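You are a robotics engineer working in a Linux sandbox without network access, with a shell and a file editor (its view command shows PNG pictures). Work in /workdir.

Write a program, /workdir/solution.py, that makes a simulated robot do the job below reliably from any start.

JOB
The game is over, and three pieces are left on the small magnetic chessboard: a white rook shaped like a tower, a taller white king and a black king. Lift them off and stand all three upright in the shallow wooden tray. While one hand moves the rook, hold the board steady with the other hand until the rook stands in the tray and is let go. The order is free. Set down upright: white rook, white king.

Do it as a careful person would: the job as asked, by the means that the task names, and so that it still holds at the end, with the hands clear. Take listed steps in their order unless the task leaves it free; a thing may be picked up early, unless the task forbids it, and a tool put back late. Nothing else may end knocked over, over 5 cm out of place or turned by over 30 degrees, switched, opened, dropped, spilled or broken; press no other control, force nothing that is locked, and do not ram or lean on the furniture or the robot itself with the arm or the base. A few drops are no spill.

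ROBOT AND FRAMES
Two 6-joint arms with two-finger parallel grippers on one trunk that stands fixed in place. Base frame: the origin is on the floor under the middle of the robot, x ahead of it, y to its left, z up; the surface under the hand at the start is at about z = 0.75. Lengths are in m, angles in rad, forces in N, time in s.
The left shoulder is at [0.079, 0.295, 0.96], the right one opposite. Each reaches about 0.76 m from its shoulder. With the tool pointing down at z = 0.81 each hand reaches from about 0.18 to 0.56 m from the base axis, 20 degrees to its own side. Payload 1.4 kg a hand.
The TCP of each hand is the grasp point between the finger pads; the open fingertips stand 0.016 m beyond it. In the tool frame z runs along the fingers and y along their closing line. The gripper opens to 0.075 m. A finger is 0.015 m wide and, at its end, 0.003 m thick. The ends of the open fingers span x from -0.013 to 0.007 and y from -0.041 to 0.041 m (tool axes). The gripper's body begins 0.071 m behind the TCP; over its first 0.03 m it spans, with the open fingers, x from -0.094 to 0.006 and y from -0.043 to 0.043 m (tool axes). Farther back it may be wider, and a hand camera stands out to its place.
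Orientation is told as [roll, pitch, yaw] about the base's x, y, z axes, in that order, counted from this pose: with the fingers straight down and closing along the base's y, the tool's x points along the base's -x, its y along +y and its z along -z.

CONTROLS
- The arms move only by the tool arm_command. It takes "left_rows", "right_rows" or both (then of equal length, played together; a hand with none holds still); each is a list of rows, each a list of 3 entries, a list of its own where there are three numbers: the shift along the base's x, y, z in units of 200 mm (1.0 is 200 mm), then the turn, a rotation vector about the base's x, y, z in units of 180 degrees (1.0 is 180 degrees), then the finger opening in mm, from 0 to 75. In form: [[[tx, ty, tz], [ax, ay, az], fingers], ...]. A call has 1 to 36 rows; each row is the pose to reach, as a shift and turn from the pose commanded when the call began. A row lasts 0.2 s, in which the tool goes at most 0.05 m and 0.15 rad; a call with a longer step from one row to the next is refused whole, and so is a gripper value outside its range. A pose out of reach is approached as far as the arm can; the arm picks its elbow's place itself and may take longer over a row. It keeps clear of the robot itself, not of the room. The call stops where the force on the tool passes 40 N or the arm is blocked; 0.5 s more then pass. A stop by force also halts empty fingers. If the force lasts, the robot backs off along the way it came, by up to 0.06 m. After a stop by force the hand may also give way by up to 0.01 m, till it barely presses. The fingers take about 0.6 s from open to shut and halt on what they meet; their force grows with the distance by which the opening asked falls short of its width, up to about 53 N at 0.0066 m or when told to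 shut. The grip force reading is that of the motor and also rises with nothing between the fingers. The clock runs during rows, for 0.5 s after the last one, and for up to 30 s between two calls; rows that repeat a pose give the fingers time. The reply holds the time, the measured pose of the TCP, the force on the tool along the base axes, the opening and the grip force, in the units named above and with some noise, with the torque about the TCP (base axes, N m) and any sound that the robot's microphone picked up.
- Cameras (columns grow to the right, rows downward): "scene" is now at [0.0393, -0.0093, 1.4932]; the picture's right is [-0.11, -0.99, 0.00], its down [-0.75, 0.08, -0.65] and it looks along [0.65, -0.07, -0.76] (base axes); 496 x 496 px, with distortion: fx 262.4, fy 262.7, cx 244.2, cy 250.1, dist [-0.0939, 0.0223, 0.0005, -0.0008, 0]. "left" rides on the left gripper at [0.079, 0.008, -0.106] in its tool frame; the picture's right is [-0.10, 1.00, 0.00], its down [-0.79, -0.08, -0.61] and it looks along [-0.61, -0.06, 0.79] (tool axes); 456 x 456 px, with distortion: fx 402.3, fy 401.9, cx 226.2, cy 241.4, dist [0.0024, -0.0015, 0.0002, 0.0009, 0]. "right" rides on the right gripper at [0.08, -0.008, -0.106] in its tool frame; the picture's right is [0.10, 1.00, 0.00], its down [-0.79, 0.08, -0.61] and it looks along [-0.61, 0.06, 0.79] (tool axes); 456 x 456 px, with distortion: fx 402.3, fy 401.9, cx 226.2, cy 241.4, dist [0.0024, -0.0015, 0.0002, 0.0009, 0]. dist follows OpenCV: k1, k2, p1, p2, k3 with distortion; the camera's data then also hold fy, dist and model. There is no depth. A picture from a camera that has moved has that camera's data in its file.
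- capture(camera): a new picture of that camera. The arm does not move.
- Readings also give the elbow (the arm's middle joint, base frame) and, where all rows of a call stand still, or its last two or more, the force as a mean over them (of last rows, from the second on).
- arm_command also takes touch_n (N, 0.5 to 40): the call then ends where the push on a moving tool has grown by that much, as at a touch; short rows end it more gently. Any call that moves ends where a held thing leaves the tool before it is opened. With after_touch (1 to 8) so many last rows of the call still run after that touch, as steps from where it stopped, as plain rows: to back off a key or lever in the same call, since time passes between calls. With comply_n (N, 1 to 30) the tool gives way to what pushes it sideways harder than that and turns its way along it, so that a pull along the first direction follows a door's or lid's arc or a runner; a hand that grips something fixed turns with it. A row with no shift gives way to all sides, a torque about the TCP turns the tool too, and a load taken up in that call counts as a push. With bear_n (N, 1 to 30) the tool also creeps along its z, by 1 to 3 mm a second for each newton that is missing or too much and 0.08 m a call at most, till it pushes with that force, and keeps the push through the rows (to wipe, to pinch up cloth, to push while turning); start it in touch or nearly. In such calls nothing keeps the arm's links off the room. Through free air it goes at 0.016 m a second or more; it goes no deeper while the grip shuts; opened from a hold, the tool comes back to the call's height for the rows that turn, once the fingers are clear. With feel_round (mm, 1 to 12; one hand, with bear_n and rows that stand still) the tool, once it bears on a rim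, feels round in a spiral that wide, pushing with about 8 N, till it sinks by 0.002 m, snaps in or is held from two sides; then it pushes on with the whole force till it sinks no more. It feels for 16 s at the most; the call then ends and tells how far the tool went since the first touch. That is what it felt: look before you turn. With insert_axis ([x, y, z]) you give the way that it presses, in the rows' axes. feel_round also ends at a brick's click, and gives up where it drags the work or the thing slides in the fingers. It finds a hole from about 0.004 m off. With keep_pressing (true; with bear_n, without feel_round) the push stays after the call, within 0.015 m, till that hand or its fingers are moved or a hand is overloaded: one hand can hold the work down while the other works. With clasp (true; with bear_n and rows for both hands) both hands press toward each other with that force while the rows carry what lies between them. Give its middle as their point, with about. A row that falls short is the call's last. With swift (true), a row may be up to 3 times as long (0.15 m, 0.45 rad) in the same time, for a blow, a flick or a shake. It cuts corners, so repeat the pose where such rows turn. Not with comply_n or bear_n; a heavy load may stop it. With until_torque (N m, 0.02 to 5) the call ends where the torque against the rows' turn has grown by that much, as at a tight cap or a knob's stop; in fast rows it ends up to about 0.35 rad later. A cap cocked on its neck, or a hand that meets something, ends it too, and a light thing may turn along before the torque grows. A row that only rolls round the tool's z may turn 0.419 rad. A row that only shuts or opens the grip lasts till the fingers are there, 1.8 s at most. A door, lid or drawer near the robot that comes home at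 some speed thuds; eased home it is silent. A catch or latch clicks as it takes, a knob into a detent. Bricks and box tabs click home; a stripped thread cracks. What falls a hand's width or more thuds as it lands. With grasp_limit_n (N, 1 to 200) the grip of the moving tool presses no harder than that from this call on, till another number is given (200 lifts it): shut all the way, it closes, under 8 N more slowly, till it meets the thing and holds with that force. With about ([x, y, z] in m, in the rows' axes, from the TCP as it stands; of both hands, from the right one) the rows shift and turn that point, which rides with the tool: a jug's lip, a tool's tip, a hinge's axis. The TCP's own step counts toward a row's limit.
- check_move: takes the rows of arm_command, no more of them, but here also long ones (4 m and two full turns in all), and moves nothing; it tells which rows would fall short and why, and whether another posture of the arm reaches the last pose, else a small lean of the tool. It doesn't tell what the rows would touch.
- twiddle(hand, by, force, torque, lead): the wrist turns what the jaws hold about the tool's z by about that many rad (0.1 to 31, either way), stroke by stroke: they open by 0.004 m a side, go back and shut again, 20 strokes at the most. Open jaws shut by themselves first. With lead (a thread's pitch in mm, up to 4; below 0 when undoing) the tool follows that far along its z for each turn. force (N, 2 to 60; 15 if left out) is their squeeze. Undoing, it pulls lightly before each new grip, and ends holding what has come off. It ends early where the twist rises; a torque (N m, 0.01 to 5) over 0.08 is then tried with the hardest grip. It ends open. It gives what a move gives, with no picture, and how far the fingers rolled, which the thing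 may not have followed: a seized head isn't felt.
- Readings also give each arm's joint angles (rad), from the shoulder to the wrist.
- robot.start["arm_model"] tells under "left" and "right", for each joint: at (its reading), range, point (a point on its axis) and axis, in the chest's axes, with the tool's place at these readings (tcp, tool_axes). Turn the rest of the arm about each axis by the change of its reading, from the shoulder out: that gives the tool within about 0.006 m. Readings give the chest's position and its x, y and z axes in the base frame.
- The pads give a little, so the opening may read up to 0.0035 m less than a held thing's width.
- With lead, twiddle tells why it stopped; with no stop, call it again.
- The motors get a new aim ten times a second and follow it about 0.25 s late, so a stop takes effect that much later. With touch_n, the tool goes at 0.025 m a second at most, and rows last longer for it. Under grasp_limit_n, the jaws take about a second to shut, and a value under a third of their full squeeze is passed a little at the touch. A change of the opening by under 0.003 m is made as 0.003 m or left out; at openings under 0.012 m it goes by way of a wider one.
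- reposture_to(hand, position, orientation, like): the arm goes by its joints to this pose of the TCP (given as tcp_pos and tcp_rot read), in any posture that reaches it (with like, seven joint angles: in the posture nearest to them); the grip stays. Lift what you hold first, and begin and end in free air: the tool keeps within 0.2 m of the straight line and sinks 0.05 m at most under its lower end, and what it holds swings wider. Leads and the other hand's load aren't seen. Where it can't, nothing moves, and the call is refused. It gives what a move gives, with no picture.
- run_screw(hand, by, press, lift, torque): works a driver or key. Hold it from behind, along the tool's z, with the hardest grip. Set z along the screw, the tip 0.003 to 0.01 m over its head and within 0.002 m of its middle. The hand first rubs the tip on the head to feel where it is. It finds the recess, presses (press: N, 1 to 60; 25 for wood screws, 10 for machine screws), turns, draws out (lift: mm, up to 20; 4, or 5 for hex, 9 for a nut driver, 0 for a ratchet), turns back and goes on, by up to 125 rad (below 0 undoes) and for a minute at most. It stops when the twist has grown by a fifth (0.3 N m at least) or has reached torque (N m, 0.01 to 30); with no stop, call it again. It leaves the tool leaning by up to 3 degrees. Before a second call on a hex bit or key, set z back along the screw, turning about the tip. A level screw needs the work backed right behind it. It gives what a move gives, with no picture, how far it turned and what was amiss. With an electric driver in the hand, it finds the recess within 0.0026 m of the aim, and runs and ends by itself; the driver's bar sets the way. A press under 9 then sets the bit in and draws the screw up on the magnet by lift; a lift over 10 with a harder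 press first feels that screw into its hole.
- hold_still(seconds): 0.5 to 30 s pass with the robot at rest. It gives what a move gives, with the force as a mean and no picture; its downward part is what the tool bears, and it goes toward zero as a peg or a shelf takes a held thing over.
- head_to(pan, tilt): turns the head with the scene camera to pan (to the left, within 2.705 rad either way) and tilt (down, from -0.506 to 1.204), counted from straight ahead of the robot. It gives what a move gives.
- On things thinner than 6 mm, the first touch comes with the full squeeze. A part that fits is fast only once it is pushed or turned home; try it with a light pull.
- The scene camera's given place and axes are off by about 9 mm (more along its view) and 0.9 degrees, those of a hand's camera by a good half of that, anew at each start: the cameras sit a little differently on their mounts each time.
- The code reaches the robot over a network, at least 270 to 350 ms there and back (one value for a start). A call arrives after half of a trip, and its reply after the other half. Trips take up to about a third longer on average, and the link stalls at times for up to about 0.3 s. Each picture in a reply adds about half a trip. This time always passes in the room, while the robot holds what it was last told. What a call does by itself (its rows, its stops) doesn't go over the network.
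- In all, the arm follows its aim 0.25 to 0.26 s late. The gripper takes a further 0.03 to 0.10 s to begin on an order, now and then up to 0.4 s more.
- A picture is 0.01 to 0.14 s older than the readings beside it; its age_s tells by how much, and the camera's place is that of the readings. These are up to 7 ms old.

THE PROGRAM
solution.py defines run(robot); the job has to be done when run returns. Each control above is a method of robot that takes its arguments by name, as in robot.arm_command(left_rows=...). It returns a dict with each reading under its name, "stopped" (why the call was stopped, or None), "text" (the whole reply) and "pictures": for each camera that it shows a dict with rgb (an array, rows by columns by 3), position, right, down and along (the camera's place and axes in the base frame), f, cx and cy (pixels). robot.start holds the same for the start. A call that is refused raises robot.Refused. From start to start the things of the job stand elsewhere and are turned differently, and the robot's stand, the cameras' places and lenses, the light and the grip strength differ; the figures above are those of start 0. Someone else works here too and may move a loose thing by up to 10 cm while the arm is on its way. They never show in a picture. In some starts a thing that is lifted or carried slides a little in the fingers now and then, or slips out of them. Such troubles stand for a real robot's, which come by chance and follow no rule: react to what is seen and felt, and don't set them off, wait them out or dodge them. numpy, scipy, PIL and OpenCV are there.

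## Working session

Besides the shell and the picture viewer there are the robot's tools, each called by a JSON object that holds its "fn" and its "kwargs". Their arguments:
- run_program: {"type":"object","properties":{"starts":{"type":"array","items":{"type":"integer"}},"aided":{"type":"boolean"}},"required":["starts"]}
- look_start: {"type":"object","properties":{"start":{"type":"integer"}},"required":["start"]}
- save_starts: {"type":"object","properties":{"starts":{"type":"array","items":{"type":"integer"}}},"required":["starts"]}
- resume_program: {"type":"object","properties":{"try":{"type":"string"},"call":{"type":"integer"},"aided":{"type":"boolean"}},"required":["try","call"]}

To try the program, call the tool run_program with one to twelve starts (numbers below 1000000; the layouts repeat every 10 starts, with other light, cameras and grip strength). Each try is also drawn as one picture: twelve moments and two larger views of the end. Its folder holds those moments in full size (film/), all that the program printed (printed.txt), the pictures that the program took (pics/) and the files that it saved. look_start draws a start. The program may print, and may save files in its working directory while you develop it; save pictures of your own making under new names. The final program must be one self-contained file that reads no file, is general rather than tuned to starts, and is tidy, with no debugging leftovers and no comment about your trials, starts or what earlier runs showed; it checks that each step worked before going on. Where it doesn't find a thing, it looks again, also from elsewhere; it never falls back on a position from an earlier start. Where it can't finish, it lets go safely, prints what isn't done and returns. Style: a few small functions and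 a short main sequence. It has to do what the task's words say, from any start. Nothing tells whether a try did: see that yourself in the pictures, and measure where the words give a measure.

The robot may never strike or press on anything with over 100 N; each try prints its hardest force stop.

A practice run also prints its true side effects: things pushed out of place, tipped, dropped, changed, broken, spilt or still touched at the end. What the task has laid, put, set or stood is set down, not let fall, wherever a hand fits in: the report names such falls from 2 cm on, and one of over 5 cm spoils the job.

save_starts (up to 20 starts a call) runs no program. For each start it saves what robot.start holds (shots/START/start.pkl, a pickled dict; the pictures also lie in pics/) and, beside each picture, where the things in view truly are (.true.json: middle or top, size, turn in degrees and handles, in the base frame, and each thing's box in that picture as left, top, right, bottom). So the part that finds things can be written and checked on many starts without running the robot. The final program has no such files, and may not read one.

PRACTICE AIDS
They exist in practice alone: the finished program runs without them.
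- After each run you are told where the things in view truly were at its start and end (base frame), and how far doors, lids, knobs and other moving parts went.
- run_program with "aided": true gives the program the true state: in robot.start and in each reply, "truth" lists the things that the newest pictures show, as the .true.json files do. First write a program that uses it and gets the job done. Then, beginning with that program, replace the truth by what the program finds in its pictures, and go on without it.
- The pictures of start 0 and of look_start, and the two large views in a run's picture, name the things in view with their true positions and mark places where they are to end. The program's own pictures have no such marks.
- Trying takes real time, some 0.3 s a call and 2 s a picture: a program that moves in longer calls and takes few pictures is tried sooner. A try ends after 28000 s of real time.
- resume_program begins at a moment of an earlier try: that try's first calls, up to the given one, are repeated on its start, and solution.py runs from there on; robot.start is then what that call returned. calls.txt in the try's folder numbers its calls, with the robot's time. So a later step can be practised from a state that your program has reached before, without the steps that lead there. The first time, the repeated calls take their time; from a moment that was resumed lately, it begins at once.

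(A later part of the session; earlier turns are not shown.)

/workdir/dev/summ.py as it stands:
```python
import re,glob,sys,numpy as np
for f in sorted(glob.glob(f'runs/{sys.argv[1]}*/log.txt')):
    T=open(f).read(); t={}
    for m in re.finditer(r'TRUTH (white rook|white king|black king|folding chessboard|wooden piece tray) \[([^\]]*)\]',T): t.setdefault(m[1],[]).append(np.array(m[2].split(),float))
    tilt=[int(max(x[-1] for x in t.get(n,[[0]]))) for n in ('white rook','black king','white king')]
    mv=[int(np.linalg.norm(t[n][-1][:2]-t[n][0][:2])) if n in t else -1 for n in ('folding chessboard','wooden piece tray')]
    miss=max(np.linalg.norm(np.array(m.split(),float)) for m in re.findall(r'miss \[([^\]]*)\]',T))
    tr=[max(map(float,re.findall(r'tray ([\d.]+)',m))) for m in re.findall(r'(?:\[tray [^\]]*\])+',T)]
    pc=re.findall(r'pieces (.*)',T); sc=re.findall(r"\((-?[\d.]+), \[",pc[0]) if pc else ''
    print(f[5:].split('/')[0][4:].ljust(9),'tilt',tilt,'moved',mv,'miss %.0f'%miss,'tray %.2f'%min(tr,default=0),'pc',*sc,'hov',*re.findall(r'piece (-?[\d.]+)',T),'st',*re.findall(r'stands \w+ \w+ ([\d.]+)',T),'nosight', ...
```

{"fn": "run_program", "kwargs": {"starts": [22,24,27,41,42,43,44,45,46,47,48,49], "aided": true}}

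```text
start 22: the program ran to its end; ended at 236 s after 106 calls; force stops 0; side effects: none; picture: runs/017_start22/film.png
truly, at the start (base frame, m): white rook middle [0.596, -0.004, 0.77], turned -98.0 degrees; folding chessboard middle [0.616, 0.05, 0.755], turned -90.0 degrees; piece tray top [0.49, 0.021, 0.754], turned -36.0 degrees; black king middle [0.642, -0.004, 0.773], turned -90.0 degrees; white king middle [0.642, 0.027, 0.773], turned -90.0 degrees; wooden piece tray middle [0.49, 0.021, 0.757], turned -36.0 degrees; chess clock middle [0.545, -0.37, 0.773], turned -90.0 degrees; white serial lead middle [0.637, -0.228, 0.755]; grey serial plug middle [0.706, -0.148, 0.766], turned -47.0 degrees; far chessboard half middle [0.685, 0.05, 0.758], turned to -0.0 degrees (shut 180.0, open 0.0); beige serial lead middle [0.708, -0.184, 0.754]
truly, at the end (base frame, m): white rook middle [0.515, 0.003, 0.763], turned -95.0 degrees; folding chessboard middle [0.622, 0.051, 0.755], turned -92.0 degrees; piece tray top [0.49, 0.021, 0.754], turned -36.0 degrees; black king middle [0.491, 0.02, 0.766], turned -80.0 degrees; white king middle [0.466, 0.039, 0.766], turned -102.0 degrees; clock plus one minute key middle [0.515, -0.376, 0.767], slid to -0.0 (shut 0.0, open 0.002); clock reset key middle [0.515, -0.4, 0.767], slid to -0.0 (shut 0.0, open 0.002); clock lever middle [0.558, -0.37, 0.8], turned to 3.5 degrees (shut -4.0, open 4.0); chess clock middle [0.545, -0.37, 0.773], turned -90.0 degrees; white jack plug middle [0.615, -0.314, 0.754], turned 9.0 degrees; wooden piece tray middle [0.49, 0.021, 0.757], turned -36.0 degrees; white serial lead middle [0.637, -0.228, 0.755]; carton lid middle [0.699, 0.374, 0.833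], turned to -0.0 degrees (shut 0.0, open 150.0); mug middle [0.56, 0.61, 0.797], turned 110.0 degrees; white carton middle [0.699, 0.38, 0.791], turned -90.0 degrees
truly, parts that move: far chessboard half turns from 180 (shut) to 0 (open) degrees: -0 at the start, -0 to -0 on the way, -0 at the end; carton lid turns from 0 (shut) to 150 (open) degrees: -0 at the start, -0 to -0 on the way, -0 at the end; clock lever turns from -4 (shut) to 4 (open) degrees: 3.5 at the start, 3.5 to 3.5 on the way, 3.5 at the end; clock start and pause key slides from 0 (shut) to 2 (open) mm: -0 at the start, -0 to -0 on the way, -0 at the end; clock plus one minute key slides from 0 (shut) to 2 (open) mm: -0 at the start, -0 to -0 on the way, -0 at the end; tester ping key slides from 0 (shut) to 2 (open) mm: -0 at the start, -0 to -0 on the way, -0 at the end; tester clear key slides from 0 (shut) to 2 (open) mm: -0 at the start, -0 to -0 on the way, -0 at the end; clock reset key slides from 0 (shut) to 2 (open) mm: -0 at the start, -0 to -0 on the way, -0 at the end
All three pieces stand in the tray.

start 24: the program ran to its end; ended at 230 s after 100 calls; force stops 0; side effects: none; picture: runs/017_start24/film.png
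truly, at the start (base frame, m): white rook middle [0.496, -0.004, 0.77], turned -98.0 degrees; folding chessboard middle [0.516, 0.05, 0.755], turned -90.0 degrees; piece tray top [0.423, -0.241, 0.754], turned -13.0 degrees; black king middle [0.542, -0.004, 0.773], turned -90.0 degrees; white king middle [0.542, 0.027, 0.773], turned -90.0 degrees; wooden piece tray middle [0.423, -0.241, 0.757], turned -13.0 degrees; clock start and pause key middle [0.415, -0.352, 0.767], slid to -0.0 (shut 0.0, open 0.002); clock lever middle [0.458, -0.37, 0.8], turned to 3.5 degrees (shut -4.0, open 4.0); clock plus one minute key middle [0.415, -0.376, 0.767], slid to -0.0 (shut 0.0, open 0.002); chess clock middle [0.445, -0.37, 0.773], turned -90.0 degrees; white serial lead middle [0.537, -0.228, 0.755]; clock reset key middle [0.415, -0.4, 0.767], slid to -0.0 (shut 0.0, open 0.002); grey serial plug middle [0.606, -0.148, 0.766], turned -47.0 degrees; beige serial lead middle [0.608, -0.184, 0.754]; far chessboard half middle [0.585, 0.05, 0.758], turned to -0.0 degrees (shut 180.0, open 0.0); yellow gender changer middle [0.637, -0.12, 0.766], turned -47.0 degrees
truly, at the end (base frame, m): white rook middle [0.448, -0.248, 0.763], turned -126.0 degrees; folding chessboard middle [0.518, 0.051, 0.755], turned -91.0 degrees; piece tray top [0.423, -0.241, 0.754], turned -13.0 degrees; black king middle [0.421, -0.242, 0.766], turned -110.0 degrees; white king middle [0.392, -0.235, 0.766], turned -102.0 degrees; clock start and pause key middle [0.415, -0.352, 0.767], slid to -0.0 (shut 0.0, open 0.002); clock lever middle [0.458, -0.37, 0.8], turned to 3.5 degrees (shut -4.0, open 4.0); clock plus one minute key middle [0.415, -0.376, 0.767], slid to -0.0 (shut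 0.0, open 0.002); clock reset key middle [0.415, -0.4, 0.767], slid to -0.0 (shut 0.0, open 0.002); wooden piece tray middle [0.423, -0.241, 0.757], turned -13.0 degrees; chess clock middle [0.445, -0.37, 0.773], turned -90.0 degrees; white jack plug middle [0.515, -0.314, 0.754], turned 9.0 degrees; white serial lead middle [0.537, -0.228, 0.755]; carton lid middle [0.599, 0.374, 0.833], turned to -0.0 degrees (shut 0.0, open 150.0); tester ping key middle [0.597, -0.334, 0.777], slid to -0.0 (shut 0.0, open 0.002); tester clear key middle [0.597, -0.376, 0.777], slid to -0.0 (shut 0.0, open 0.002)
truly, parts that move: clock start and pause key slides from 0 (shut) to 2 (open) mm: -0 at the start, -0 to -0 on the way, -0 at the end; clock lever turns from -4 (shut) to 4 (open) degrees: 3.5 at the start, 3.5 to 3.5 on the way, 3.5 at the end; clock plus one minute key slides from 0 (shut) to 2 (open) mm: -0 at the start, -0 to -0 on the way, -0 at the end; clock reset key slides from 0 (shut) to 2 (open) mm: -0 at the start, -0 to -0 on the way, -0 at the end; far chessboard half turns from 180 (shut) to 0 (open) degrees: -0 at the start, -0 to -0 on the way, 0 at the end; carton lid turns from 0 (shut) to 150 (open) degrees: -0 at the start, -0 to -0 on the way, -0 at the end; tester ping key slides from 0 (shut) to 2 (open) mm: -0 at the start, -0 to -0 on the way, -0 at the end; tester clear key slides from 0 (shut) to 2 (open) mm: -0 at the start, -0 to -0 on the way, -0 at the end
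All three pieces stand in the tray.

start 27: the program ran to its end; ended at 235 s after 105 calls; force stops 0; side effects: none; picture: runs/017_start27/film.png
truly, at the start (base frame, m): white rook middle [0.496, 0.096, 0.77], turned -98.0 degrees; folding chessboard middle [0.516, 0.15, 0.755], turned -90.0 degrees; piece tray top [0.326, -0.02, 0.754], turned -95.0 degrees; black king middle [0.542, 0.096, 0.773], turned -90.0 degrees; white king middle [0.542, 0.127, 0.773], turned -90.0 degrees; wooden piece tray middle [0.326, -0.02, 0.757], turned -95.0 degrees; clock start and pause key middle [0.415, -0.252, 0.767], slid to -0.0 (shut 0.0, open 0.002); clock lever middle [0.458, -0.27, 0.8], turned to 3.5 degrees (shut -4.0, open 4.0); clock plus one minute key middle [0.415, -0.276, 0.767], slid to -0.0 (shut 0.0, open 0.002); chess clock middle [0.445, -0.27, 0.773], turned -90.0 degrees; clock reset key middle [0.415, -0.3, 0.767], slid to -0.0 (shut 0.0, open 0.002); white serial lead middle [0.537, -0.128, 0.755]; white jack plug middle [0.515, -0.214, 0.754], turned 9.0 degrees; beige serial lead middle [0.608, -0.084, 0.754]; grey serial plug middle [0.606, -0.048, 0.766], turned -47.0 degrees; far chessboard half middle [0.585, 0.15, 0.758], turned to -0.0 degrees (shut 180.0, open 0.0)
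truly, at the end (base frame, m): white rook middle [0.324, 0.003, 0.763], turned -90.0 degrees; folding chessboard middle [0.519, 0.151, 0.755], turned -90.0 degrees; piece tray top [0.326, -0.02, 0.754], turned -95.0 degrees; black king middle [0.325, -0.017, 0.766], turned -129.0 degrees; white king middle [0.323, -0.045, 0.766], turned -123.0 degrees; clock lever middle [0.458, -0.27, 0.8], turned to 3.5 degrees (shut -4.0, open 4.0); clock reset key middle [0.415, -0.3, 0.767], slid to -0.0 (shut 0.0, open 0.002); clock plus one minute key middle [0.415, -0.276, 0.767], slid to -0.0 (shut 0.0, open 0.002); clock start and pause key middle [0.415, -0.252, 0.767], slid to -0.0 (shut 0.0, open 0.002); chess clock middle [0.445, -0.27, 0.773], turned -90.0 degrees; kitchen scale tare button middle [0.419, -0.525, 0.769], slid to -0.0 (shut 0.0, open 0.002); kitchen scale middle [0.505, -0.47, 0.759], turned -90.0 degrees; tester clear key middle [0.597, -0.276, 0.777], slid to -0.0 (shut 0.0, open 0.002); wooden piece tray middle [0.326, -0.02, 0.757], turned -95.0 degrees; tester ping key middle [0.597, -0.234, 0.777], slid to -0.0 (shut 0.0, open 0.002); white serial lead middle [0.537, -0.128, 0.755]
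truly, parts that move: clock start and pause key slides from 0 (shut) to 2 (open) mm: -0 at the start, -0 to -0 on the way, -0 at the end; clock lever turns from -4 (shut) to 4 (open) degrees: 3.5 at the start, 3.5 to 3.5 on the way, 3.5 at the end; clock plus one minute key slides from 0 (shut) to 2 (open) mm: -0 at the start, -0 to -0 on the way, -0 at the end; clock reset key slides from 0 (shut) to 2 (open) mm: -0 at the start, -0 to -0 on the way, -0 at the end; far chessboard half turns from 180 (shut) to 0 (open) degrees: -0 at the start, -0 to -0 on the way, -0 at the end; carton lid turns from 0 (shut) to 150 (open) degrees: -0 at the start, -0 to -0 on the way, -0 at the end; tester ping key slides from 0 (shut) to 2 (open) mm: -0 at the start, -0 to -0 on the way, -0 at the end; kitchen scale tare button slides from 0 (shut) to 2 (open) mm: -0 at the start, -0 to -0 on the way, -0 at the end
All three pieces stand in the tray.

start 41: the program ran to its end; ended at 254 s after 106 calls; force stops 0; side effects: none; picture: runs/017_start41/film.png
truly, at the start (base frame, m): white rook middle [0.646, 0.096, 0.77], turned -98.0 degrees; folding chessboard middle [0.666, 0.15, 0.755], turned -90.0 degrees; piece tray top [0.478, -0.063, 0.754], turned -158.0 degrees; black king middle [0.692, 0.096, 0.773], turned -90.0 degrees; white king middle [0.692, 0.127, 0.773], turned -90.0 degrees; wooden piece tray middle [0.478, -0.063, 0.757], turned -158.0 degrees; clock lever middle [0.608, -0.27, 0.8], turned to 3.5 degrees (shut -4.0, open 4.0); chess clock middle [0.595, -0.27, 0.773], turned -90.0 degrees; far chessboard half middle [0.735, 0.15, 0.758], turned to -0.0 degrees (shut 180.0, open 0.0); white jack plug middle [0.665, -0.214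, 0.754], turned 9.0 degrees; white serial lead middle [0.687, -0.128, 0.755]
truly, at the end (base frame, m): white rook middle [0.499, -0.055, 0.763], turned -99.0 degrees; folding chessboard middle [0.674, 0.149, 0.755], turned -90.0 degrees; piece tray top [0.478, -0.063, 0.754], turned -158.0 degrees; black king middle [0.484, -0.064, 0.766], turned -76.0 degrees; white king middle [0.45, -0.072, 0.766], turned -116.0 degrees; clock reset key middle [0.565, -0.3, 0.767], slid to -0.0 (shut 0.0, open 0.002); clock plus one minute key middle [0.565, -0.276, 0.767], slid to -0.0 (shut 0.0, open 0.002); clock lever middle [0.608, -0.27, 0.8], turned to 3.5 degrees (shut -4.0, open 4.0); chess clock middle [0.595, -0.27, 0.773], turned -90.0 degrees; wooden piece tray middle [0.478, -0.063, 0.757], turned -158.0 degrees; kitchen scale tare button middle [0.569, -0.525, 0.769], slid to -0.0 (shut 0.0, open 0.002); kitchen scale middle [0.655, -0.47, 0.759], turned -90.0 degrees
truly, parts that move: clock lever turns from -4 (shut) to 4 (open) degrees: 3.5 at the start, 3.5 to 3.5 on the way, 3.5 at the end; far chessboard half turns from 180 (shut) to 0 (open) degrees: -0 at the start, -0 to -0 on the way, -0 at the end; clock reset key slides from 0 (shut) to 2 (open) mm: -0 at the start, -0 to -0 on the way, -0 at the end; clock plus one minute key slides from 0 (shut) to 2 (open) mm: -0 at the start, -0 to -0 on the way, -0 at the end; clock start and pause key slides from 0 (shut) to 2 (open) mm: -0 at the start, -0 to -0 on the way, -0 at the end; carton lid turns from 0 (shut) to 150 (open) degrees: -0 at the start, -0 to -0 on the way, -0 at the end; tester ping key slides from 0 (shut) to 2 (open) mm: -0 at the start, -0 to -0 on the way, -0 at the end; kitchen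 scale tare button slides from 0 (shut) to 2 (open) mm: -0 at the start, -0 to -0 on the way, -0 at the end
All three pieces stand in the tray.

start 42: the program ran to its end; ended at 230 s after 103 calls; force stops 0; side effects: none; picture: runs/017_start42/film.png
truly, at the start (base frame, m): white rook middle [0.596, -0.004, 0.77], turned -98.0 degrees; folding chessboard middle [0.616, 0.05, 0.755], turned -90.0 degrees; piece tray top [0.49, 0.021, 0.754], turned -36.0 degrees; black king middle [0.642, -0.004, 0.773], turned -90.0 degrees; white king middle [0.642, 0.027, 0.773], turned -90.0 degrees; wooden piece tray middle [0.49, 0.021, 0.757], turned -36.0 degrees; clock start and pause key middle [0.515, -0.352, 0.767], slid to -0.0 (shut 0.0, open 0.002); far chessboard half middle [0.685, 0.05, 0.758], turned to -0.0 degrees (shut 180.0, open 0.0); carton lid middle [0.699, 0.374, 0.833], turned to -0.0 degrees (shut 0.0, open 150.0); clock lever middle [0.558, -0.37, 0.8], turned to 3.5 degrees (shut -4.0, open 4.0); chess clock middle [0.545, -0.37, 0.773], turned -90.0 degrees; white serial lead middle [0.637, -0.228, 0.755]; white carton middle [0.699, 0.38, 0.791], turned -90.0 degrees
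truly, at the end (base frame, m): white rook middle [0.513, 0.004, 0.763], turned -88.0 degrees; folding chessboard middle [0.621, 0.048, 0.755], turned -90.0 degrees; piece tray top [0.49, 0.021, 0.754], turned -36.0 degrees; black king middle [0.492, 0.021, 0.766], turned -79.0 degrees; white king middle [0.466, 0.039, 0.766], turned -94.0 degrees; clock plus one minute key middle [0.515, -0.376, 0.767], slid to -0.0 (shut 0.0, open 0.002); clock reset key middle [0.515, -0.4, 0.767], slid to -0.0 (shut 0.0, open 0.002); clock lever middle [0.558, -0.37, 0.8], turned to 3.5 degrees (shut -4.0, open 4.0); chess clock middle [0.545, -0.37, 0.773], turned -90.0 degrees; white jack plug middle [0.615, -0.314, 0.754], turned 9.0 degrees; wooden piece tray middle [0.49, 0.021, 0.757], turned -36.0 degrees; white serial lead middle [0.637, -0.228, 0.755]; carton lid middle [0.699, 0.374, 0.833], turned to -0.0 degrees (shut 0.0, open 150.0); mug middle [0.56, 0.61, 0.797], turned 110.0 degrees
truly, parts that move: clock start and pause key slides from 0 (shut) to 2 (open) mm: -0 at the start, -0 to -0 on the way, -0 at the end; far chessboard half turns from 180 (shut) to 0 (open) degrees: -0 at the start, -0 to -0 on the way, -0 at the end; carton lid turns from 0 (shut) to 150 (open) degrees: -0 at the start, -0 to -0 on the way, -0 at the end; clock lever turns from -4 (shut) to 4 (open) degrees: 3.5 at the start, 3.5 to 3.5 on the way, 3.5 at the end; clock plus one minute key slides from 0 (shut) to 2 (open) mm: -0 at the start, -0 to -0 on the way, -0 at the end; tester ping key slides from 0 (shut) to 2 (open) mm: -0 at the start, -0 to -0 on the way, -0 at the end; tester clear key slides from 0 (shut) to 2 (open) mm: -0 at the start, -0 to -0 on the way, -0 at the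 end; clock reset key slides from 0 (shut) to 2 (open) mm: -0 at the start, -0 to -0 on the way, -0 at the end
All three pieces stand in the tray.

start 43: the program ran to its end; ended at 251 s after 111 calls; force stops 0; side effects: none; picture: runs/017_start43/film.png
truly, at the start (base frame, m): white rook middle [0.646, -0.004, 0.77], turned -98.0 degrees; folding chessboard middle [0.666, 0.05, 0.755], turned -90.0 degrees; piece tray top [0.513, 0.01, 0.754], turned -130.0 degrees; black king middle [0.692, -0.004, 0.773], turned -90.0 degrees; white king middle [0.692, 0.027, 0.773], turned -90.0 degrees; wooden piece tray middle [0.513, 0.01, 0.757], turned -130.0 degrees
truly, at the end (base frame, m): white rook middle [0.533, 0.032, 0.763], turned -94.0 degrees; folding chessboard middle [0.671, 0.047, 0.755], turned -91.0 degrees; piece tray top [0.513, 0.01, 0.754], turned -131.0 degrees; black king middle [0.516, 0.012, 0.766], turned -77.0 degrees; white king middle [0.49, -0.008, 0.766], turned -105.0 degrees; clock start and pause key middle [0.565, -0.352, 0.767], slid to -0.0 (shut 0.0, open 0.002); clock plus one minute key middle [0.565, -0.376, 0.767], slid to -0.0 (shut 0.0, open 0.002); clock reset key middle [0.565, -0.4, 0.767], slid to -0.0 (shut 0.0, open 0.002); clock lever middle [0.608, -0.37, 0.8], turned to 3.5 degrees (shut -4.0, open 4.0); chess clock middle [0.595, -0.37, 0.773], turned -90.0 degrees; wooden piece tray middle [0.513, 0.01, 0.757], turned -131.0 degrees; white jack plug middle [0.665, -0.314, 0.754], turned 9.0 degrees; white serial lead middle [0.687, -0.228, 0.755]
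truly, parts that move: clock lever turns from -4 (shut) to 4 (open) degrees: 3.5 at the start, 3.5 to 3.5 on the way, 3.5 at the end; far chessboard half turns from 180 (shut) to 0 (open) degrees: -0 at the start, -0 to -0 on the way, -0 at the end; carton lid turns from 0 (shut) to 150 (open) degrees: -0 at the start, -0 to -0 on the way, -0 at the end; clock start and pause key slides from 0 (shut) to 2 (open) mm: -0 at the start, -0 to -0 on the way, -0 at the end; clock plus one minute key slides from 0 (shut) to 2 (open) mm: -0 at the start, -0 to -0 on the way, -0 at the end; clock reset key slides from 0 (shut) to 2 (open) mm: -0 at the start, -0 to -0 on the way, -0 at the end
All three pieces stand in the tray.

start 44: the program ran to its end; ended at 236 s after 99 calls; force stops 0; side effects: none; picture: runs/017_start44/film.png
truly, at the start (base frame, m): white rook middle [0.496, -0.004, 0.77], turned -98.0 degrees; folding chessboard middle [0.516, 0.05, 0.755], turned -90.0 degrees; piece tray top [0.423, -0.241, 0.754], turned -13.0 degrees; black king middle [0.542, -0.004, 0.773], turned -90.0 degrees; white king middle [0.542, 0.027, 0.773], turned -90.0 degrees; wooden piece tray middle [0.423, -0.241, 0.757], turned -13.0 degrees; clock start and pause key middle [0.415, -0.352, 0.767], slid to -0.0 (shut 0.0, open 0.002); clock lever middle [0.458, -0.37, 0.8], turned to 3.5 degrees (shut -4.0, open 4.0); clock plus one minute key middle [0.415, -0.376, 0.767], slid to -0.0 (shut 0.0, open 0.002); chess clock middle [0.445, -0.37, 0.773], turned -90.0 degrees; clock reset key middle [0.415, -0.4, 0.767], slid to -0.0 (shut 0.0, open 0.002); white serial lead middle [0.537, -0.228, 0.755]; white jack plug middle [0.515, -0.314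, 0.754], turned 9.0 degrees; beige serial lead middle [0.608, -0.184, 0.754]; grey serial plug middle [0.606, -0.148, 0.766], turned -47.0 degrees; yellow gender changer middle [0.637, -0.12, 0.766], turned -47.0 degrees
truly, at the end (base frame, m): white rook middle [0.452, -0.247, 0.763], turned -127.0 degrees; folding chessboard middle [0.518, 0.048, 0.755], turned -90.0 degrees; piece tray top [0.423, -0.241, 0.754], turned -12.0 degrees; black king middle [0.425, -0.239, 0.766], turned -110.0 degrees; white king middle [0.394, -0.235, 0.766], turned -110.0 degrees; clock start and pause key middle [0.415, -0.352, 0.767], slid to -0.0 (shut 0.0, open 0.002); clock lever middle [0.458, -0.37, 0.8], turned to 3.5 degrees (shut -4.0, open 4.0); clock plus one minute key middle [0.415, -0.376, 0.767], slid to -0.0 (shut 0.0, open 0.002); clock reset key middle [0.415, -0.4, 0.767], slid to -0.0 (shut 0.0, open 0.002); wooden piece tray middle [0.423, -0.241, 0.757], turned -12.0 degrees; chess clock middle [0.445, -0.37, 0.773], turned -90.0 degrees; white jack plug middle [0.515, -0.314, 0.754], turned 9.0 degrees; white serial lead middle [0.537, -0.228, 0.755]; carton lid middle [0.599, 0.374, 0.833], turned to -0.0 degrees (shut 0.0, open 150.0); tester ping key middle [0.597, -0.334, 0.777], slid to -0.0 (shut 0.0, open 0.002); tester clear key middle [0.597, -0.376, 0.777], slid to -0.0 (shut 0.0, open 0.002)
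truly, parts that move: clock start and pause key slides from 0 (shut) to 2 (open) mm: -0 at the start, -0 to -0 on the way, -0 at the end; clock lever turns from -4 (shut) to 4 (open) degrees: 3.5 at the start, 3.5 to 3.5 on the way, 3.5 at the end; clock plus one minute key slides from 0 (shut) to 2 (open) mm: -0 at the start, -0 to -0 on the way, -0 at the end; clock reset key slides from 0 (shut) to 2 (open) mm: -0 at the start, -0 to -0 on the way, -0 at the end; carton lid turns from 0 (shut) to 150 (open) degrees: -0 at the start, -0 to -0 on the way, -0 at the end; far chessboard half turns from 180 (shut) to 0 (open) degrees: -0 at the start, -0 to -0 on the way, -0 at the end; tester ping key slides from 0 (shut) to 2 (open) mm: -0 at the start, -0 to -0 on the way, -0 at the end; tester clear key slides from 0 (shut) to 2 (open) mm: -0 at the start, -0 to -0 on the way, -0 at the end
All three pieces stand in the tray.

start 45: the program ran to its end; ended at 232 s after 100 calls; force stops 0; side effects: none; picture: runs/017_start45/film.png
truly, at the start (base frame, m): white rook middle [0.496, -0.004, 0.77], turned -98.0 degrees; folding chessboard middle [0.516, 0.05, 0.755], turned -90.0 degrees; piece tray top [0.337, -0.188, 0.754], turned -70.0 degrees; black king middle [0.542, -0.004, 0.773], turned -90.0 degrees; white king middle [0.542, 0.027, 0.773], turned -90.0 degrees; wooden piece tray middle [0.337, -0.188, 0.757], turned -70.0 degrees; clock start and pause key middle [0.415, -0.352, 0.767], slid to -0.0 (shut 0.0, open 0.002); clock lever middle [0.458, -0.37, 0.8], turned to 3.5 degrees (shut -4.0, open 4.0); white serial lead middle [0.537, -0.228, 0.755]; chess clock middle [0.445, -0.37, 0.773], turned -90.0 degrees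; grey serial plug middle [0.606, -0.148, 0.766], turned -47.0 degrees; beige serial lead middle [0.608, -0.184, 0.754]; yellow gender changer middle [0.637, -0.12, 0.766], turned -47.0 degrees; far chessboard half middle [0.585, 0.05, 0.758], turned to -0.0 degrees (shut 180.0, open 0.0); thin wire offcut middle [0.64, -0.036, 0.75]; round power plug middle [0.679, -0.054, 0.814], turned -90.0 degrees
truly, at the end (base frame, m): white rook middle [0.327, -0.163, 0.763], turned -100.0 degrees; folding chessboard middle [0.518, 0.048, 0.755], turned -91.0 degrees; piece tray top [0.337, -0.188, 0.754], turned -70.0 degrees; black king middle [0.34, -0.187, 0.766], turned -91.0 degrees; white king middle [0.344, -0.216, 0.766], turned -104.0 degrees; clock start and pause key middle [0.415, -0.352, 0.767], slid to -0.0 (shut 0.0, open 0.002); clock lever middle [0.458, -0.37, 0.8], turned to 3.5 degrees (shut -4.0, open 4.0); clock plus one minute key middle [0.415, -0.376, 0.767], slid to -0.0 (shut 0.0, open 0.002); wooden piece tray middle [0.337, -0.188, 0.757], turned -70.0 degrees; clock reset key middle [0.415, -0.4, 0.767], slid to -0.0 (shut 0.0, open 0.002); chess clock middle [0.445, -0.37, 0.773], turned -90.0 degrees; white jack plug middle [0.515, -0.314, 0.754], turned 9.0 degrees; white serial lead middle [0.537, -0.228, 0.755]; carton lid middle [0.599, 0.374, 0.833], turned to -0.0 degrees (shut 0.0, open 150.0); tester ping key middle [0.597, -0.334, 0.777], slid to -0.0 (shut 0.0, open 0.002); tester clear key middle [0.597, -0.376, 0.777], slid to -0.0 (shut 0.0, open 0.002)
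truly, parts that move: clock start and pause key slides from 0 (shut) to 2 (open) mm: -0 at the start, -0 to -0 on the way, -0 at the end; clock lever turns from -4 (shut) to 4 (open) degrees: 3.5 at the start, 3.5 to 3.5 on the way, 3.5 at the end; far chessboard half turns from 180 (shut) to 0 (open) degrees: -0 at the start, -0 to -0 on the way, -0 at the end; carton lid turns from 0 (shut) to 150 (open) degrees: -0 at the start, -0 to -0 on the way, -0 at the end; kitchen scale tare button slides from 0 (shut) to 2 (open) mm: -0 at the start, -0 to -0 on the way, -0 at the end; clock plus one minute key slides from 0 (shut) to 2 (open) mm: -0 at the start, -0 to -0 on the way, -0 at the end; clock reset key slides from 0 (shut) to 2 (open) mm: -0 at the start, -0 to -0 on the way, -0 at the end; tester ping key slides from 0 (shut) to 2 (open) mm: -0 at the start, -0 to -0 on the way, -0 at the end
All three pieces stand in the tray.

start 46: the program ran to its end; ended at 138 s after 98 calls; force stops 0; side effects: none; picture: runs/017_start46/film.png
truly, at the start (base frame, m): white rook middle [0.546, 0.046, 0.77], turned -98.0 degrees; folding chessboard middle [0.566, 0.1, 0.755], turned -90.0 degrees; piece tray top [0.349, -0.046, 0.754], turned -162.0 degrees; black king middle [0.592, 0.046, 0.773], turned -90.0 degrees; white king middle [0.592, 0.077, 0.773], turned -90.0 degrees; wooden piece tray middle [0.349, -0.046, 0.757], turned -162.0 degrees; clock start and pause key middle [0.465, -0.302, 0.767], slid to -0.0 (shut 0.0, open 0.002); clock lever middle [0.508, -0.32, 0.8], turned to 3.5 degrees (shut -4.0, open 4.0); clock plus one minute key middle [0.465, -0.326, 0.767], slid to -0.0 (shut 0.0, open 0.002); chess clock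 middle [0.495, -0.32, 0.773], turned -90.0 degrees; clock reset key middle [0.465, -0.35, 0.767], slid to -0.0 (shut 0.0, open 0.002); white serial lead middle [0.587, -0.178, 0.755]; beige serial lead middle [0.658, -0.134, 0.754]; grey serial plug middle [0.656, -0.098, 0.766], turned -47.0 degrees; far chessboard half middle [0.635, 0.1, 0.758], turned to -0.0 degrees (shut 180.0, open 0.0); yellow gender changer middle [0.687, -0.07, 0.766], turned -47.0 degrees
truly, at the end (base frame, m): white rook middle [0.546, 0.046, 0.77], turned -98.0 degrees; folding chessboard middle [0.566, 0.1, 0.755], turned -90.0 degrees; piece tray top [0.349, -0.046, 0.754], turned -162.0 degrees; black king middle [0.592, 0.046, 0.773], turned -90.0 degrees; white king middle [0.592, 0.077, 0.773], turned -90.0 degrees; clock start and pause key middle [0.465, -0.302, 0.767], slid to -0.0 (shut 0.0, open 0.002); clock plus one minute key middle [0.465, -0.326, 0.767], slid to -0.0 (shut 0.0, open 0.002); clock reset key middle [0.465, -0.35, 0.767], slid to -0.0 (shut 0.0, open 0.002); clock lever middle [0.508, -0.32, 0.8], turned to 3.5 degrees (shut -4.0, open 4.0); chess clock middle [0.495, -0.32, 0.773], turned -90.0 degrees; wooden piece tray middle [0.349, -0.046, 0.757], turned -162.0 degrees; white serial lead middle [0.587, -0.178, 0.755]; carton lid middle [0.649, 0.424, 0.833], turned to -0.0 degrees (shut 0.0, open 150.0); tester ping key middle [0.647, -0.284, 0.777], slid to -0.0 (shut 0.0, open 0.002); kitchen scale middle [0.555, -0.52, 0.759], turned -90.0 degrees; tester clear key middle [0.647, -0.326, 0.777], slid to -0.0 (shut 0.0, open 0.002)
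truly, parts that move: clock start and pause key slides from 0 (shut) to 2 (open) mm: -0 at the start, -0 to -0 on the way, -0 at the end; clock lever turns from -4 (shut) to 4 (open) degrees: 3.5 at the start, 3.5 to 3.5 on the way, 3.5 at the end; clock plus one minute key slides from 0 (shut) to 2 (open) mm: -0 at the start, -0 to -0 on the way, -0 at the end; clock reset key slides from 0 (shut) to 2 (open) mm: -0 at the start, -0 to -0 on the way, -0 at the end; far chessboard half turns from 180 (shut) to 0 (open) degrees: -0 at the start, -0 to -0 on the way, -0 at the end; carton lid turns from 0 (shut) to 150 (open) degrees: -0 at the start, -0 to -0 on the way, -0 at the end; tester ping key slides from 0 (shut) to 2 (open) mm: -0 at the start, -0 to -0 on the way, -0 at the end; tester clear key slides from 0 (shut) to 2 (open) mm: -0 at the start, -0 to -0 on the way, -0 at the end
white rook: the board and the tray are not both in sight
white rook: the board and the tray are not both in sight
white rook: the board and the tray are not both in sight
white rook: the board and the tray are not both in sight
black king: the board and the tray are not both in sight
black king: the board and the tray are not both in sight
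black king: the board and the tray are not both in sight
black king: the board and the tray are not both in sight
white king: the board and the tray are not both in sight
white king: the board and the tray are not both in sight
white king: the board and the tray are not both in sight
white king: the board and the tray are not both in sight
Not seen standing in the tray: white rook, black king, white king

start 47: the program ran to its end; ended at 237 s after 105 calls; force stops 0; side effects: none; picture: runs/017_start47/film.png
truly, at the start (base frame, m): white rook middle [0.496, 0.096, 0.77], turned -98.0 degrees; folding chessboard middle [0.516, 0.15, 0.755], turned -90.0 degrees; piece tray top [0.326, -0.02, 0.754], turned -95.0 degrees; black king middle [0.542, 0.096, 0.773], turned -90.0 degrees; wooden piece tray middle [0.326, -0.02, 0.757], turned -95.0 degrees; far chessboard half middle [0.585, 0.15, 0.758], turned to -0.0 degrees (shut 180.0, open 0.0); carton lid middle [0.599, 0.474, 0.833], turned to -0.0 degrees (shut 0.0, open 150.0); white carton middle [0.599, 0.48, 0.791], turned -90.0 degrees; clock start and pause key middle [0.415, -0.252, 0.767], slid to -0.0 (shut 0.0, open 0.002); clock lever middle [0.458, -0.27, 0.8], turned to 3.5 degrees (shut -4.0, open 4.0); clock plus one minute key middle [0.415, -0.276, 0.767], slid to -0.0 (shut 0.0, open 0.002); chess clock middle [0.445, -0.27, 0.773], turned -90.0 degrees; white serial lead middle [0.537, -0.128, 0.755]; thin wire offcut middle [0.64, 0.064, 0.75]; round power plug middle [0.679, 0.046, 0.814], turned -90.0 degrees; 9 volt lead middle [0.714, 0.086, 0.764]
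truly, at the end (base frame, m): white rook middle [0.325, 0.006, 0.763], turned -96.0 degrees; folding chessboard middle [0.518, 0.148, 0.755], turned -90.0 degrees; piece tray top [0.326, -0.02, 0.754], turned -95.0 degrees; black king middle [0.328, -0.02, 0.766], turned -118.0 degrees; white king middle [0.321, -0.04, 0.766], turned -139.0 degrees; clock lever middle [0.458, -0.27, 0.8], turned to 3.5 degrees (shut -4.0, open 4.0); clock reset key middle [0.415, -0.3, 0.767], slid to -0.0 (shut 0.0, open 0.002); clock plus one minute key middle [0.415, -0.276, 0.767], slid to -0.0 (shut 0.0, open 0.002); clock start and pause key middle [0.415, -0.252, 0.767], slid to -0.0 (shut 0.0, open 0.002); chess clock middle [0.445, -0.27, 0.773], turned -90.0 degrees; kitchen scale middle [0.505, -0.47, 0.759], turned -90.0 degrees; tester clear key middle [0.597, -0.276, 0.777], slid to -0.0 (shut 0.0, open 0.002); wooden piece tray middle [0.326, -0.02, 0.757], turned -95.0 degrees; white serial lead middle [0.537, -0.128, 0.755]; carton lid middle [0.599, 0.474, 0.833], turned to -0.0 degrees (shut 0.0, open 150.0); serial link tester middle [0.612, -0.249, 0.763], turned -90.0 degrees
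truly, parts that move: far chessboard half turns from 180 (shut) to 0 (open) degrees: -0 at the start, -0 to -0 on the way, -0 at the end; carton lid turns from 0 (shut) to 150 (open) degrees: -0 at the start, -0 to -0 on the way, -0 at the end; clock start and pause key slides from 0 (shut) to 2 (open) mm: -0 at the start, -0 to -0 on the way, -0 at the end; clock lever turns from -4 (shut) to 4 (open) degrees: 3.5 at the start, 3.5 to 3.5 on the way, 3.5 at the end; clock plus one minute key slides from 0 (shut) to 2 (open) mm: -0 at the start, -0 to -0 on the way, -0 at the end; clock reset key slides from 0 (shut) to 2 (open) mm: -0 at the start, -0 to -0 on the way, -0 at the end; tester clear key slides from 0 (shut) to 2 (open) mm: -0 at the start, -0 to -0 on the way, -0 at the end; tester ping key slides from 0 (shut) to 2 (open) mm: -0 at the start, -0 to -0 on the way, -0 at the end
All three pieces stand in the tray.

start 48: the program ran to its end; ended at 236 s after 105 calls; force stops 0; side effects: none; picture: runs/017_start48/film.png
truly, at the start (base frame, m): folding chessboard middle [0.516, 0.1, 0.755], turned -90.0 degrees; piece tray top [0.343, -0.052, 0.754], turned -71.0 degrees; wooden piece tray middle [0.343, -0.052, 0.757], turned -71.0 degrees; clock start and pause key middle [0.415, -0.302, 0.767], slid to -0.0 (shut 0.0, open 0.002); clock lever middle [0.458, -0.32, 0.8], turned to 3.5 degrees (shut -4.0, open 4.0); chess clock middle [0.445, -0.32, 0.773], turned -90.0 degrees; white serial lead middle [0.537, -0.178, 0.755]; far chessboard half middle [0.585, 0.1, 0.758], turned to -0.0 degrees (shut 180.0, open 0.0); carton lid middle [0.599, 0.424, 0.833], turned to -0.0 degrees (shut 0.0, open 150.0); beige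 serial lead middle [0.608, -0.134, 0.754]; grey serial plug middle [0.606, -0.098, 0.766], turned -47.0 degrees; yellow gender changer middle [0.637, -0.07, 0.766], turned -47.0 degrees; white carton middle [0.599, 0.43, 0.791], turned -90.0 degrees; thin wire offcut middle [0.64, 0.014, 0.75]; serial link tester middle [0.612, -0.299, 0.763], turned -90.0 degrees; round power plug middle [0.679, -0.004, 0.814], turned -90.0 degrees
truly, at the end (base frame, m): white rook middle [0.336, -0.023, 0.763], turned -95.0 degrees; folding chessboard middle [0.52, 0.095, 0.755], turned -90.0 degrees; piece tray top [0.343, -0.052, 0.754], turned -71.0 degrees; black king middle [0.345, -0.051, 0.766], turned -81.0 degrees; white king middle [0.354, -0.083, 0.766], turned -121.0 degrees; clock lever middle [0.458, -0.32, 0.8], turned to 3.5 degrees (shut -4.0, open 4.0); clock start and pause key middle [0.415, -0.302, 0.767], slid to -0.0 (shut 0.0, open 0.002); clock plus one minute key middle [0.415, -0.326, 0.767], slid to -0.0 (shut 0.0, open 0.002); clock reset key middle [0.415, -0.35, 0.767], slid to -0.0 (shut 0.0, open 0.002); chess clock middle [0.445, -0.32, 0.773], turned -90.0 degrees; white jack plug middle [0.515, -0.264, 0.754], turned 9.0 degrees; wooden piece tray middle [0.343, -0.052, 0.757], turned -71.0 degrees; white serial lead middle [0.537, -0.178, 0.755]; carton lid middle [0.599, 0.424, 0.833], turned to -0.0 degrees (shut 0.0, open 150.0); tester ping key middle [0.597, -0.284, 0.777], slid to -0.0 (shut 0.0, open 0.002); kitchen scale middle [0.505, -0.52, 0.759], turned -90.0 degrees
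truly, parts that move: clock start and pause key slides from 0 (shut) to 2 (open) mm: -0 at the start, -0 to -0 on the way, -0 at the end; clock lever turns from -4 (shut) to 4 (open) degrees: 3.5 at the start, 3.5 to 3.5 on the way, 3.5 at the end; far chessboard half turns from 180 (shut) to 0 (open) degrees: -0 at the start, -0 to -0 on the way, 0 at the end; carton lid turns from 0 (shut) to 150 (open) degrees: -0 at the start, -0 to -0 on the way, -0 at the end; clock plus one minute key slides from 0 (shut) to 2 (open) mm: -0 at the start, -0 to -0 on the way, -0 at the end; clock reset key slides from 0 (shut) to 2 (open) mm: -0 at the start, -0 to -0 on the way, -0 at the end; tester ping key slides from 0 (shut) to 2 (open) mm: -0 at the start, -0 to -0 on the way, -0 at the end; tester clear key slides from 0 (shut) to 2 (open) mm: -0 at the start, -0 to -0 on the way, -0 at the end
All three pieces stand in the tray.

start 49: the program ran to its end; ended at 227 s after 102 calls; force stops 0; side effects: none; picture: runs/017_start49/film.png
truly, at the start (base frame, m): white rook middle [0.596, -0.004, 0.77], turned -98.0 degrees; folding chessboard middle [0.616, 0.05, 0.755], turned -90.0 degrees; piece tray top [0.442, -0.038, 0.754], turned 128.0 degrees; black king middle [0.642, -0.004, 0.773], turned -90.0 degrees; white king middle [0.642, 0.027, 0.773], turned -90.0 degrees; wooden piece tray middle [0.442, -0.038, 0.757], turned 128.0 degrees; far chessboard half middle [0.685, 0.05, 0.758], turned to -0.0 degrees (shut 180.0, open 0.0); clock lever middle [0.558, -0.37, 0.8], turned to 3.5 degrees (shut -4.0, open 4.0); white serial lead middle [0.637, -0.228, 0.755]; chess clock middle [0.545, -0.37, 0.773], turned -90.0 degrees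; carton lid middle [0.698, 0.374, 0.833], turned to -0.0 degrees (shut 0.0, open 150.0); grey serial plug middle [0.706, -0.148, 0.766], turned -47.0 degrees; white carton middle [0.698, 0.381, 0.791], turned -90.0 degrees; beige serial lead middle [0.708, -0.184, 0.754]
truly, at the end (base frame, m): white rook middle [0.457, -0.061, 0.763], turned -96.0 degrees; folding chessboard middle [0.618, 0.048, 0.755], turned -90.0 degrees; piece tray top [0.442, -0.038, 0.754], turned 128.0 degrees; black king middle [0.441, -0.039, 0.766], turned -82.0 degrees; white king middle [0.424, -0.016, 0.766], turned -105.0 degrees; clock start and pause key middle [0.515, -0.352, 0.767], slid to -0.0 (shut 0.0, open 0.002); clock plus one minute key middle [0.515, -0.376, 0.767], slid to -0.0 (shut 0.0, open 0.002); clock reset key middle [0.515, -0.4, 0.767], slid to -0.0 (shut 0.0, open 0.002); clock lever middle [0.558, -0.37, 0.8], turned to 3.5 degrees (shut -4.0, open 4.0); chess clock middle [0.545, -0.37, 0.773], turned -90.0 degrees; wooden piece tray middle [0.442, -0.038, 0.757], turned 128.0 degrees; white serial lead middle [0.637, -0.228, 0.755]; carton lid middle [0.698, 0.374, 0.833], turned to -0.0 degrees (shut 0.0, open 150.0); mug middle [0.56, 0.61, 0.797], turned 110.0 degrees; kitchen scale tare button middle [0.519, -0.625, 0.769], slid to -0.0 (shut 0.0, open 0.002); white carton middle [0.698, 0.381, 0.791], turned -90.0 degrees
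truly, parts that move: far chessboard half turns from 180 (shut) to 0 (open) degrees: -0 at the start, -0 to -0 on the way, -0 at the end; clock lever turns from -4 (shut) to 4 (open) degrees: 3.5 at the start, 3.5 to 3.5 on the way, 3.5 at the end; carton lid turns from 0 (shut) to 150 (open) degrees: -0 at the start, -0 to -0 on the way, -0 at the end; clock start and pause key slides from 0 (shut) to 2 (open) mm: -0 at the start, -0 to -0 on the way, -0 at the end; clock plus one minute key slides from 0 (shut) to 2 (open) mm: -0 at the start, -0 to -0 on the way, -0 at the end; clock reset key slides from 0 (shut) to 2 (open) mm: -0 at the start, -0 to -0 on the way, -0 at the end; tester ping key slides from 0 (shut) to 2 (open) mm: -0 at the start, -0 to -0 on the way, -0 at the end; tester clear key slides from 0 (shut) to 2 (open) mm: -0 at the start, -0 to -0 on the way, -0 at the end
All three pieces stand in the tray.
```

```bash
cd /workdir && python dev/summ.py 016
```

```text
(no output)
```

```bash
cd /workdir && python dev/summ.py 017; cat runs/017_start46/log.txt | head -50; ls runs/017_start46 runs/017_start46/pics
```

```text
start22   tilt [0, 0, 1] moved [6, 0] miss 5 tray 0.68 pc 0.89 0.25 1.03 hov 0.98 0.22 1.1 st 0.78 0.94 0.78 0.93 0.96 0.79 nosight 0 npress 4
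start24   tilt [1, 1, 1] moved [2, 0] miss 4 tray 0.71 pc 1.1 0.28 0.44 hov 1.05 0.08 1.1 st 0.95 1.0 0.75 0.76 0.99 0.86 nosight 0 npress 4
start27   tilt [1, 1, 1] moved [2, 0] miss 4 tray 0.69 pc 0.98 0.17 0.93 hov 1.0 0.25 1.12 st 0.8 0.92 0.84 0.89 1.0 0.79 nosight 0 npress 5
start41   tilt [5, 2, 0] moved [8, 0] miss 8 tray 0.72 pc 0.82 0.22 0.7 hov 0.06 0.41 1.09 st 0.7 0.99 0.87 0.93 1.0 0.88 nosight 0 npress 6
start42   tilt [1, 1, 1] moved [5, 0] miss 5 tray 0.72 pc 1.05 0.29 0.57 hov 1.07 0.27 1.06 st 0.96 1.0 0.81 0.61 1.0 0.88 nosight 0 npress 6
start43   tilt [1, 3, 2] moved [5, 0] miss 5 tray 0.72 pc 0.94 0.24 0.69 hov 0.89 0.27 0.7 st 0.89 0.99 0.82 0.88 1.0 0.79 nosight 0 npress 4
start44   tilt [1, 1, 1] moved [4, 0] miss 4 tray 0.67 pc 1.08 0.26 0.44 hov 1.04 0.07 1.07 st 0.66 1.0 0.47 0.87 1.0 0.79 nosight 0 npress 4
start45   tilt [1, 1, 1] moved [4, 0] miss 6 tray 0.79 pc 1.09 0.28 0.42 hov 1.05 0.08 1.1 st 0.94 0.98 0.85 0.88 1.0 0.57 nosight 0 npress 5
start46   tilt [0, 0, 0] moved [0, 0] miss 2 tray 0.00 pc hov st nosight 0 npress 0 white rook the board and the tray are not both in sight white rook the board and the tray are not both in sight white rook the board and the tray are not both in sight white rook the board and the tray are not both in sight black king the board and the tray are not both in sight black king the board and the tray are not both in sight black king the board and the tray are not both in sight black king the board and the tray are not both in sight white king the board and the tray are not both in sight white king the board and the tray are not both in sight white king the board and the tray are not both in sight white king the board and the tray are not both in sight
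start47   tilt [1, 0, 1] moved [2, 0] miss 4 tray 0.67 pc 0.96 0.25 0.45 hov 0.86 0.3 1.12 st 0.5 1.0 0.85 0.77 1.0 0.72 nosight 0 npress 5
start48   tilt [1, 1, 1] moved [5, 0] miss 4 tray 0.65 pc 1.02 0.12 0.75 hov 0.22 -0.01 1.1 st 0.88 0.99 0.78 0.9 1.0 0.85 nosight 0 npress 4
start49   tilt [1, 0, 1] moved [2, 0] miss 5 tray 0.77 pc 0.89 0.32 0.97 hov 1.03 0.29 0.99 st 0.84 1.0 0.82 0.76 0.96 0.79 nosight 0 npress 4
  t=2.9 left move [ 23.3 122.9 -44.4] miss [ 0.7 -0.1  2.3] F [2.0, -0.9, 0.8] op 0.0749
  t=6.1 right move [  -2.9 -175.3  -31.4] miss [ 0.   0.4 -0.5] F [-2.8, -0.3, -0.9] op 0.0749
   TRUTH white rook [546.  46. 770. -98.   0.]
   TRUTH folding chessboard [566. 100. 755. -90.   0.]
   TRUTH black king [592.  46. 773. -90.   0.]
   TRUTH white king [592.  77. 773. -90.   0.]
   TRUTH wooden piece tray [ 349.  -46.  757. -162.    0.]
scene 0.011 0.88 (array([598., 112.]), np.float64(0.0))
scene 0.004 0.5 None
scene 0.004 0.5 None
scene 0.004 0.5 None
scene 0.004 0.5 None
TROUBLE white rook the board and the tray are not both in sight
scene 0.011 0.88 (array([598., 112.]), np.float64(0.0))
scene 0.004 0.5 None
scene 0.004 0.5 None
scene 0.004 0.5 None
scene 0.004 0.5 None
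TROUBLE white rook the board and the tray are not both in sight
scene 0.011 0.88 (array([598., 112.]), np.float64(0.0))
scene 0.004 0.5 None
scene 0.004 0.5 None
scene 0.004 0.5 None
scene 0.004 0.5 None
TROUBLE white rook the board and the tray are not both in sight
scene 0.011 0.86 (array([598., 112.]), np.float64(0.0))
scene 0.004 0.5 None
scene 0.004 0.5 None
scene 0.004 0.5 None
scene 0.004 0.5 None
TROUBLE white rook the board and the tray are not both in sight
scene 0.011 0.88 (array([598., 112.]), np.float64(0.0))
scene 0.004 0.5 None
scene 0.004 0.5 None
scene 0.004 0.5 None
scene 0.004 0.5 None
TROUBLE black king the board and the tray are not both in sight
scene 0.011 0.89 (array([598., 112.]), np.float64(0.0))
scene 0.004 0.5 None
scene 0.004 0.5 None
scene 0.004 0.5 None
scene 0.004 0.5 None
TROUBLE black king the board and the tray are not both in sight
scene 0.011 0.88 (array([598., 112.]), np.float64(0.0))
scene 0.004 0.5 None
scene 0.004 0.5 None
scene 0.004 0.5 None
scene 0.004 0.5 None
TROUBLE black king the board and the tray are not both in sight
scene 0.011 0.86 (array([598., 112.]), np.float64(0.0))
runs/017_start46:
calls.txt
debug.pkl
film
film.png
log.txt
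moves.pkl
pics
printed.txt
solution.py

runs/017_start46/pics:
000_left.json
000_left.png
000_right.json
000_right.png
000_scene.json
000_scene.png
005_scene.json
005_scene.png
007_scene.json
007_scene.png
009_scene.json
009_scene.png
011_scene.json
011_scene.png
013_scene.json
013_scene.png
015_scene.json
015_scene.png
017_scene.json
017_scene.png
019_scene.json
019_scene.png
021_scene.json
021_scene.png
023_scene.json
023_scene.png
025_scene.json
025_scene.png
027_scene.json
027_scene.png
029_scene.json
029_scene.png
031_scene.json
031_scene.png
033_scene.json
033_scene.png
035_scene.json
035_scene.png
037_scene.json
037_scene.png
039_scene.json
039_scene.png
041_scene.json
041_scene.png
043_scene.json
043_scene.png
045_scene.json
045_scene.png
047_scene.json
047_scene.png
049_scene.json
049_scene.png
051_scene.json
051_scene.png
053_scene.json
053_scene.png
055_scene.json
055_scene.png
057_scene.json
057_scene.png
059_scene.json
059_scene.png
061_scene.json
061_scene.png
063_scene.json
063_scene.png
065_scene.json
065_scene.png
067_scene.json
067_scene.png
069_scene.json
069_scene.png
071_scene.json
071_scene.png
073_scene.json
073_scene.png
075_scene.json
075_scene.png
077_scene.json
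077_scene.png
079_scene.json
079_scene.png
081_scene.json
081_scene.png
083_scene.json
083_scene.png
085_scene.json
085_scene.png
087_scene.json
087_scene.png
089_scene.json
089_scene.png
091_scene.json
091_scene.png
093_scene.json
093_scene.png
095_scene.json
095_scene.png
097_scene.json
097_scene.png
099_scene.json
099_scene.png
```

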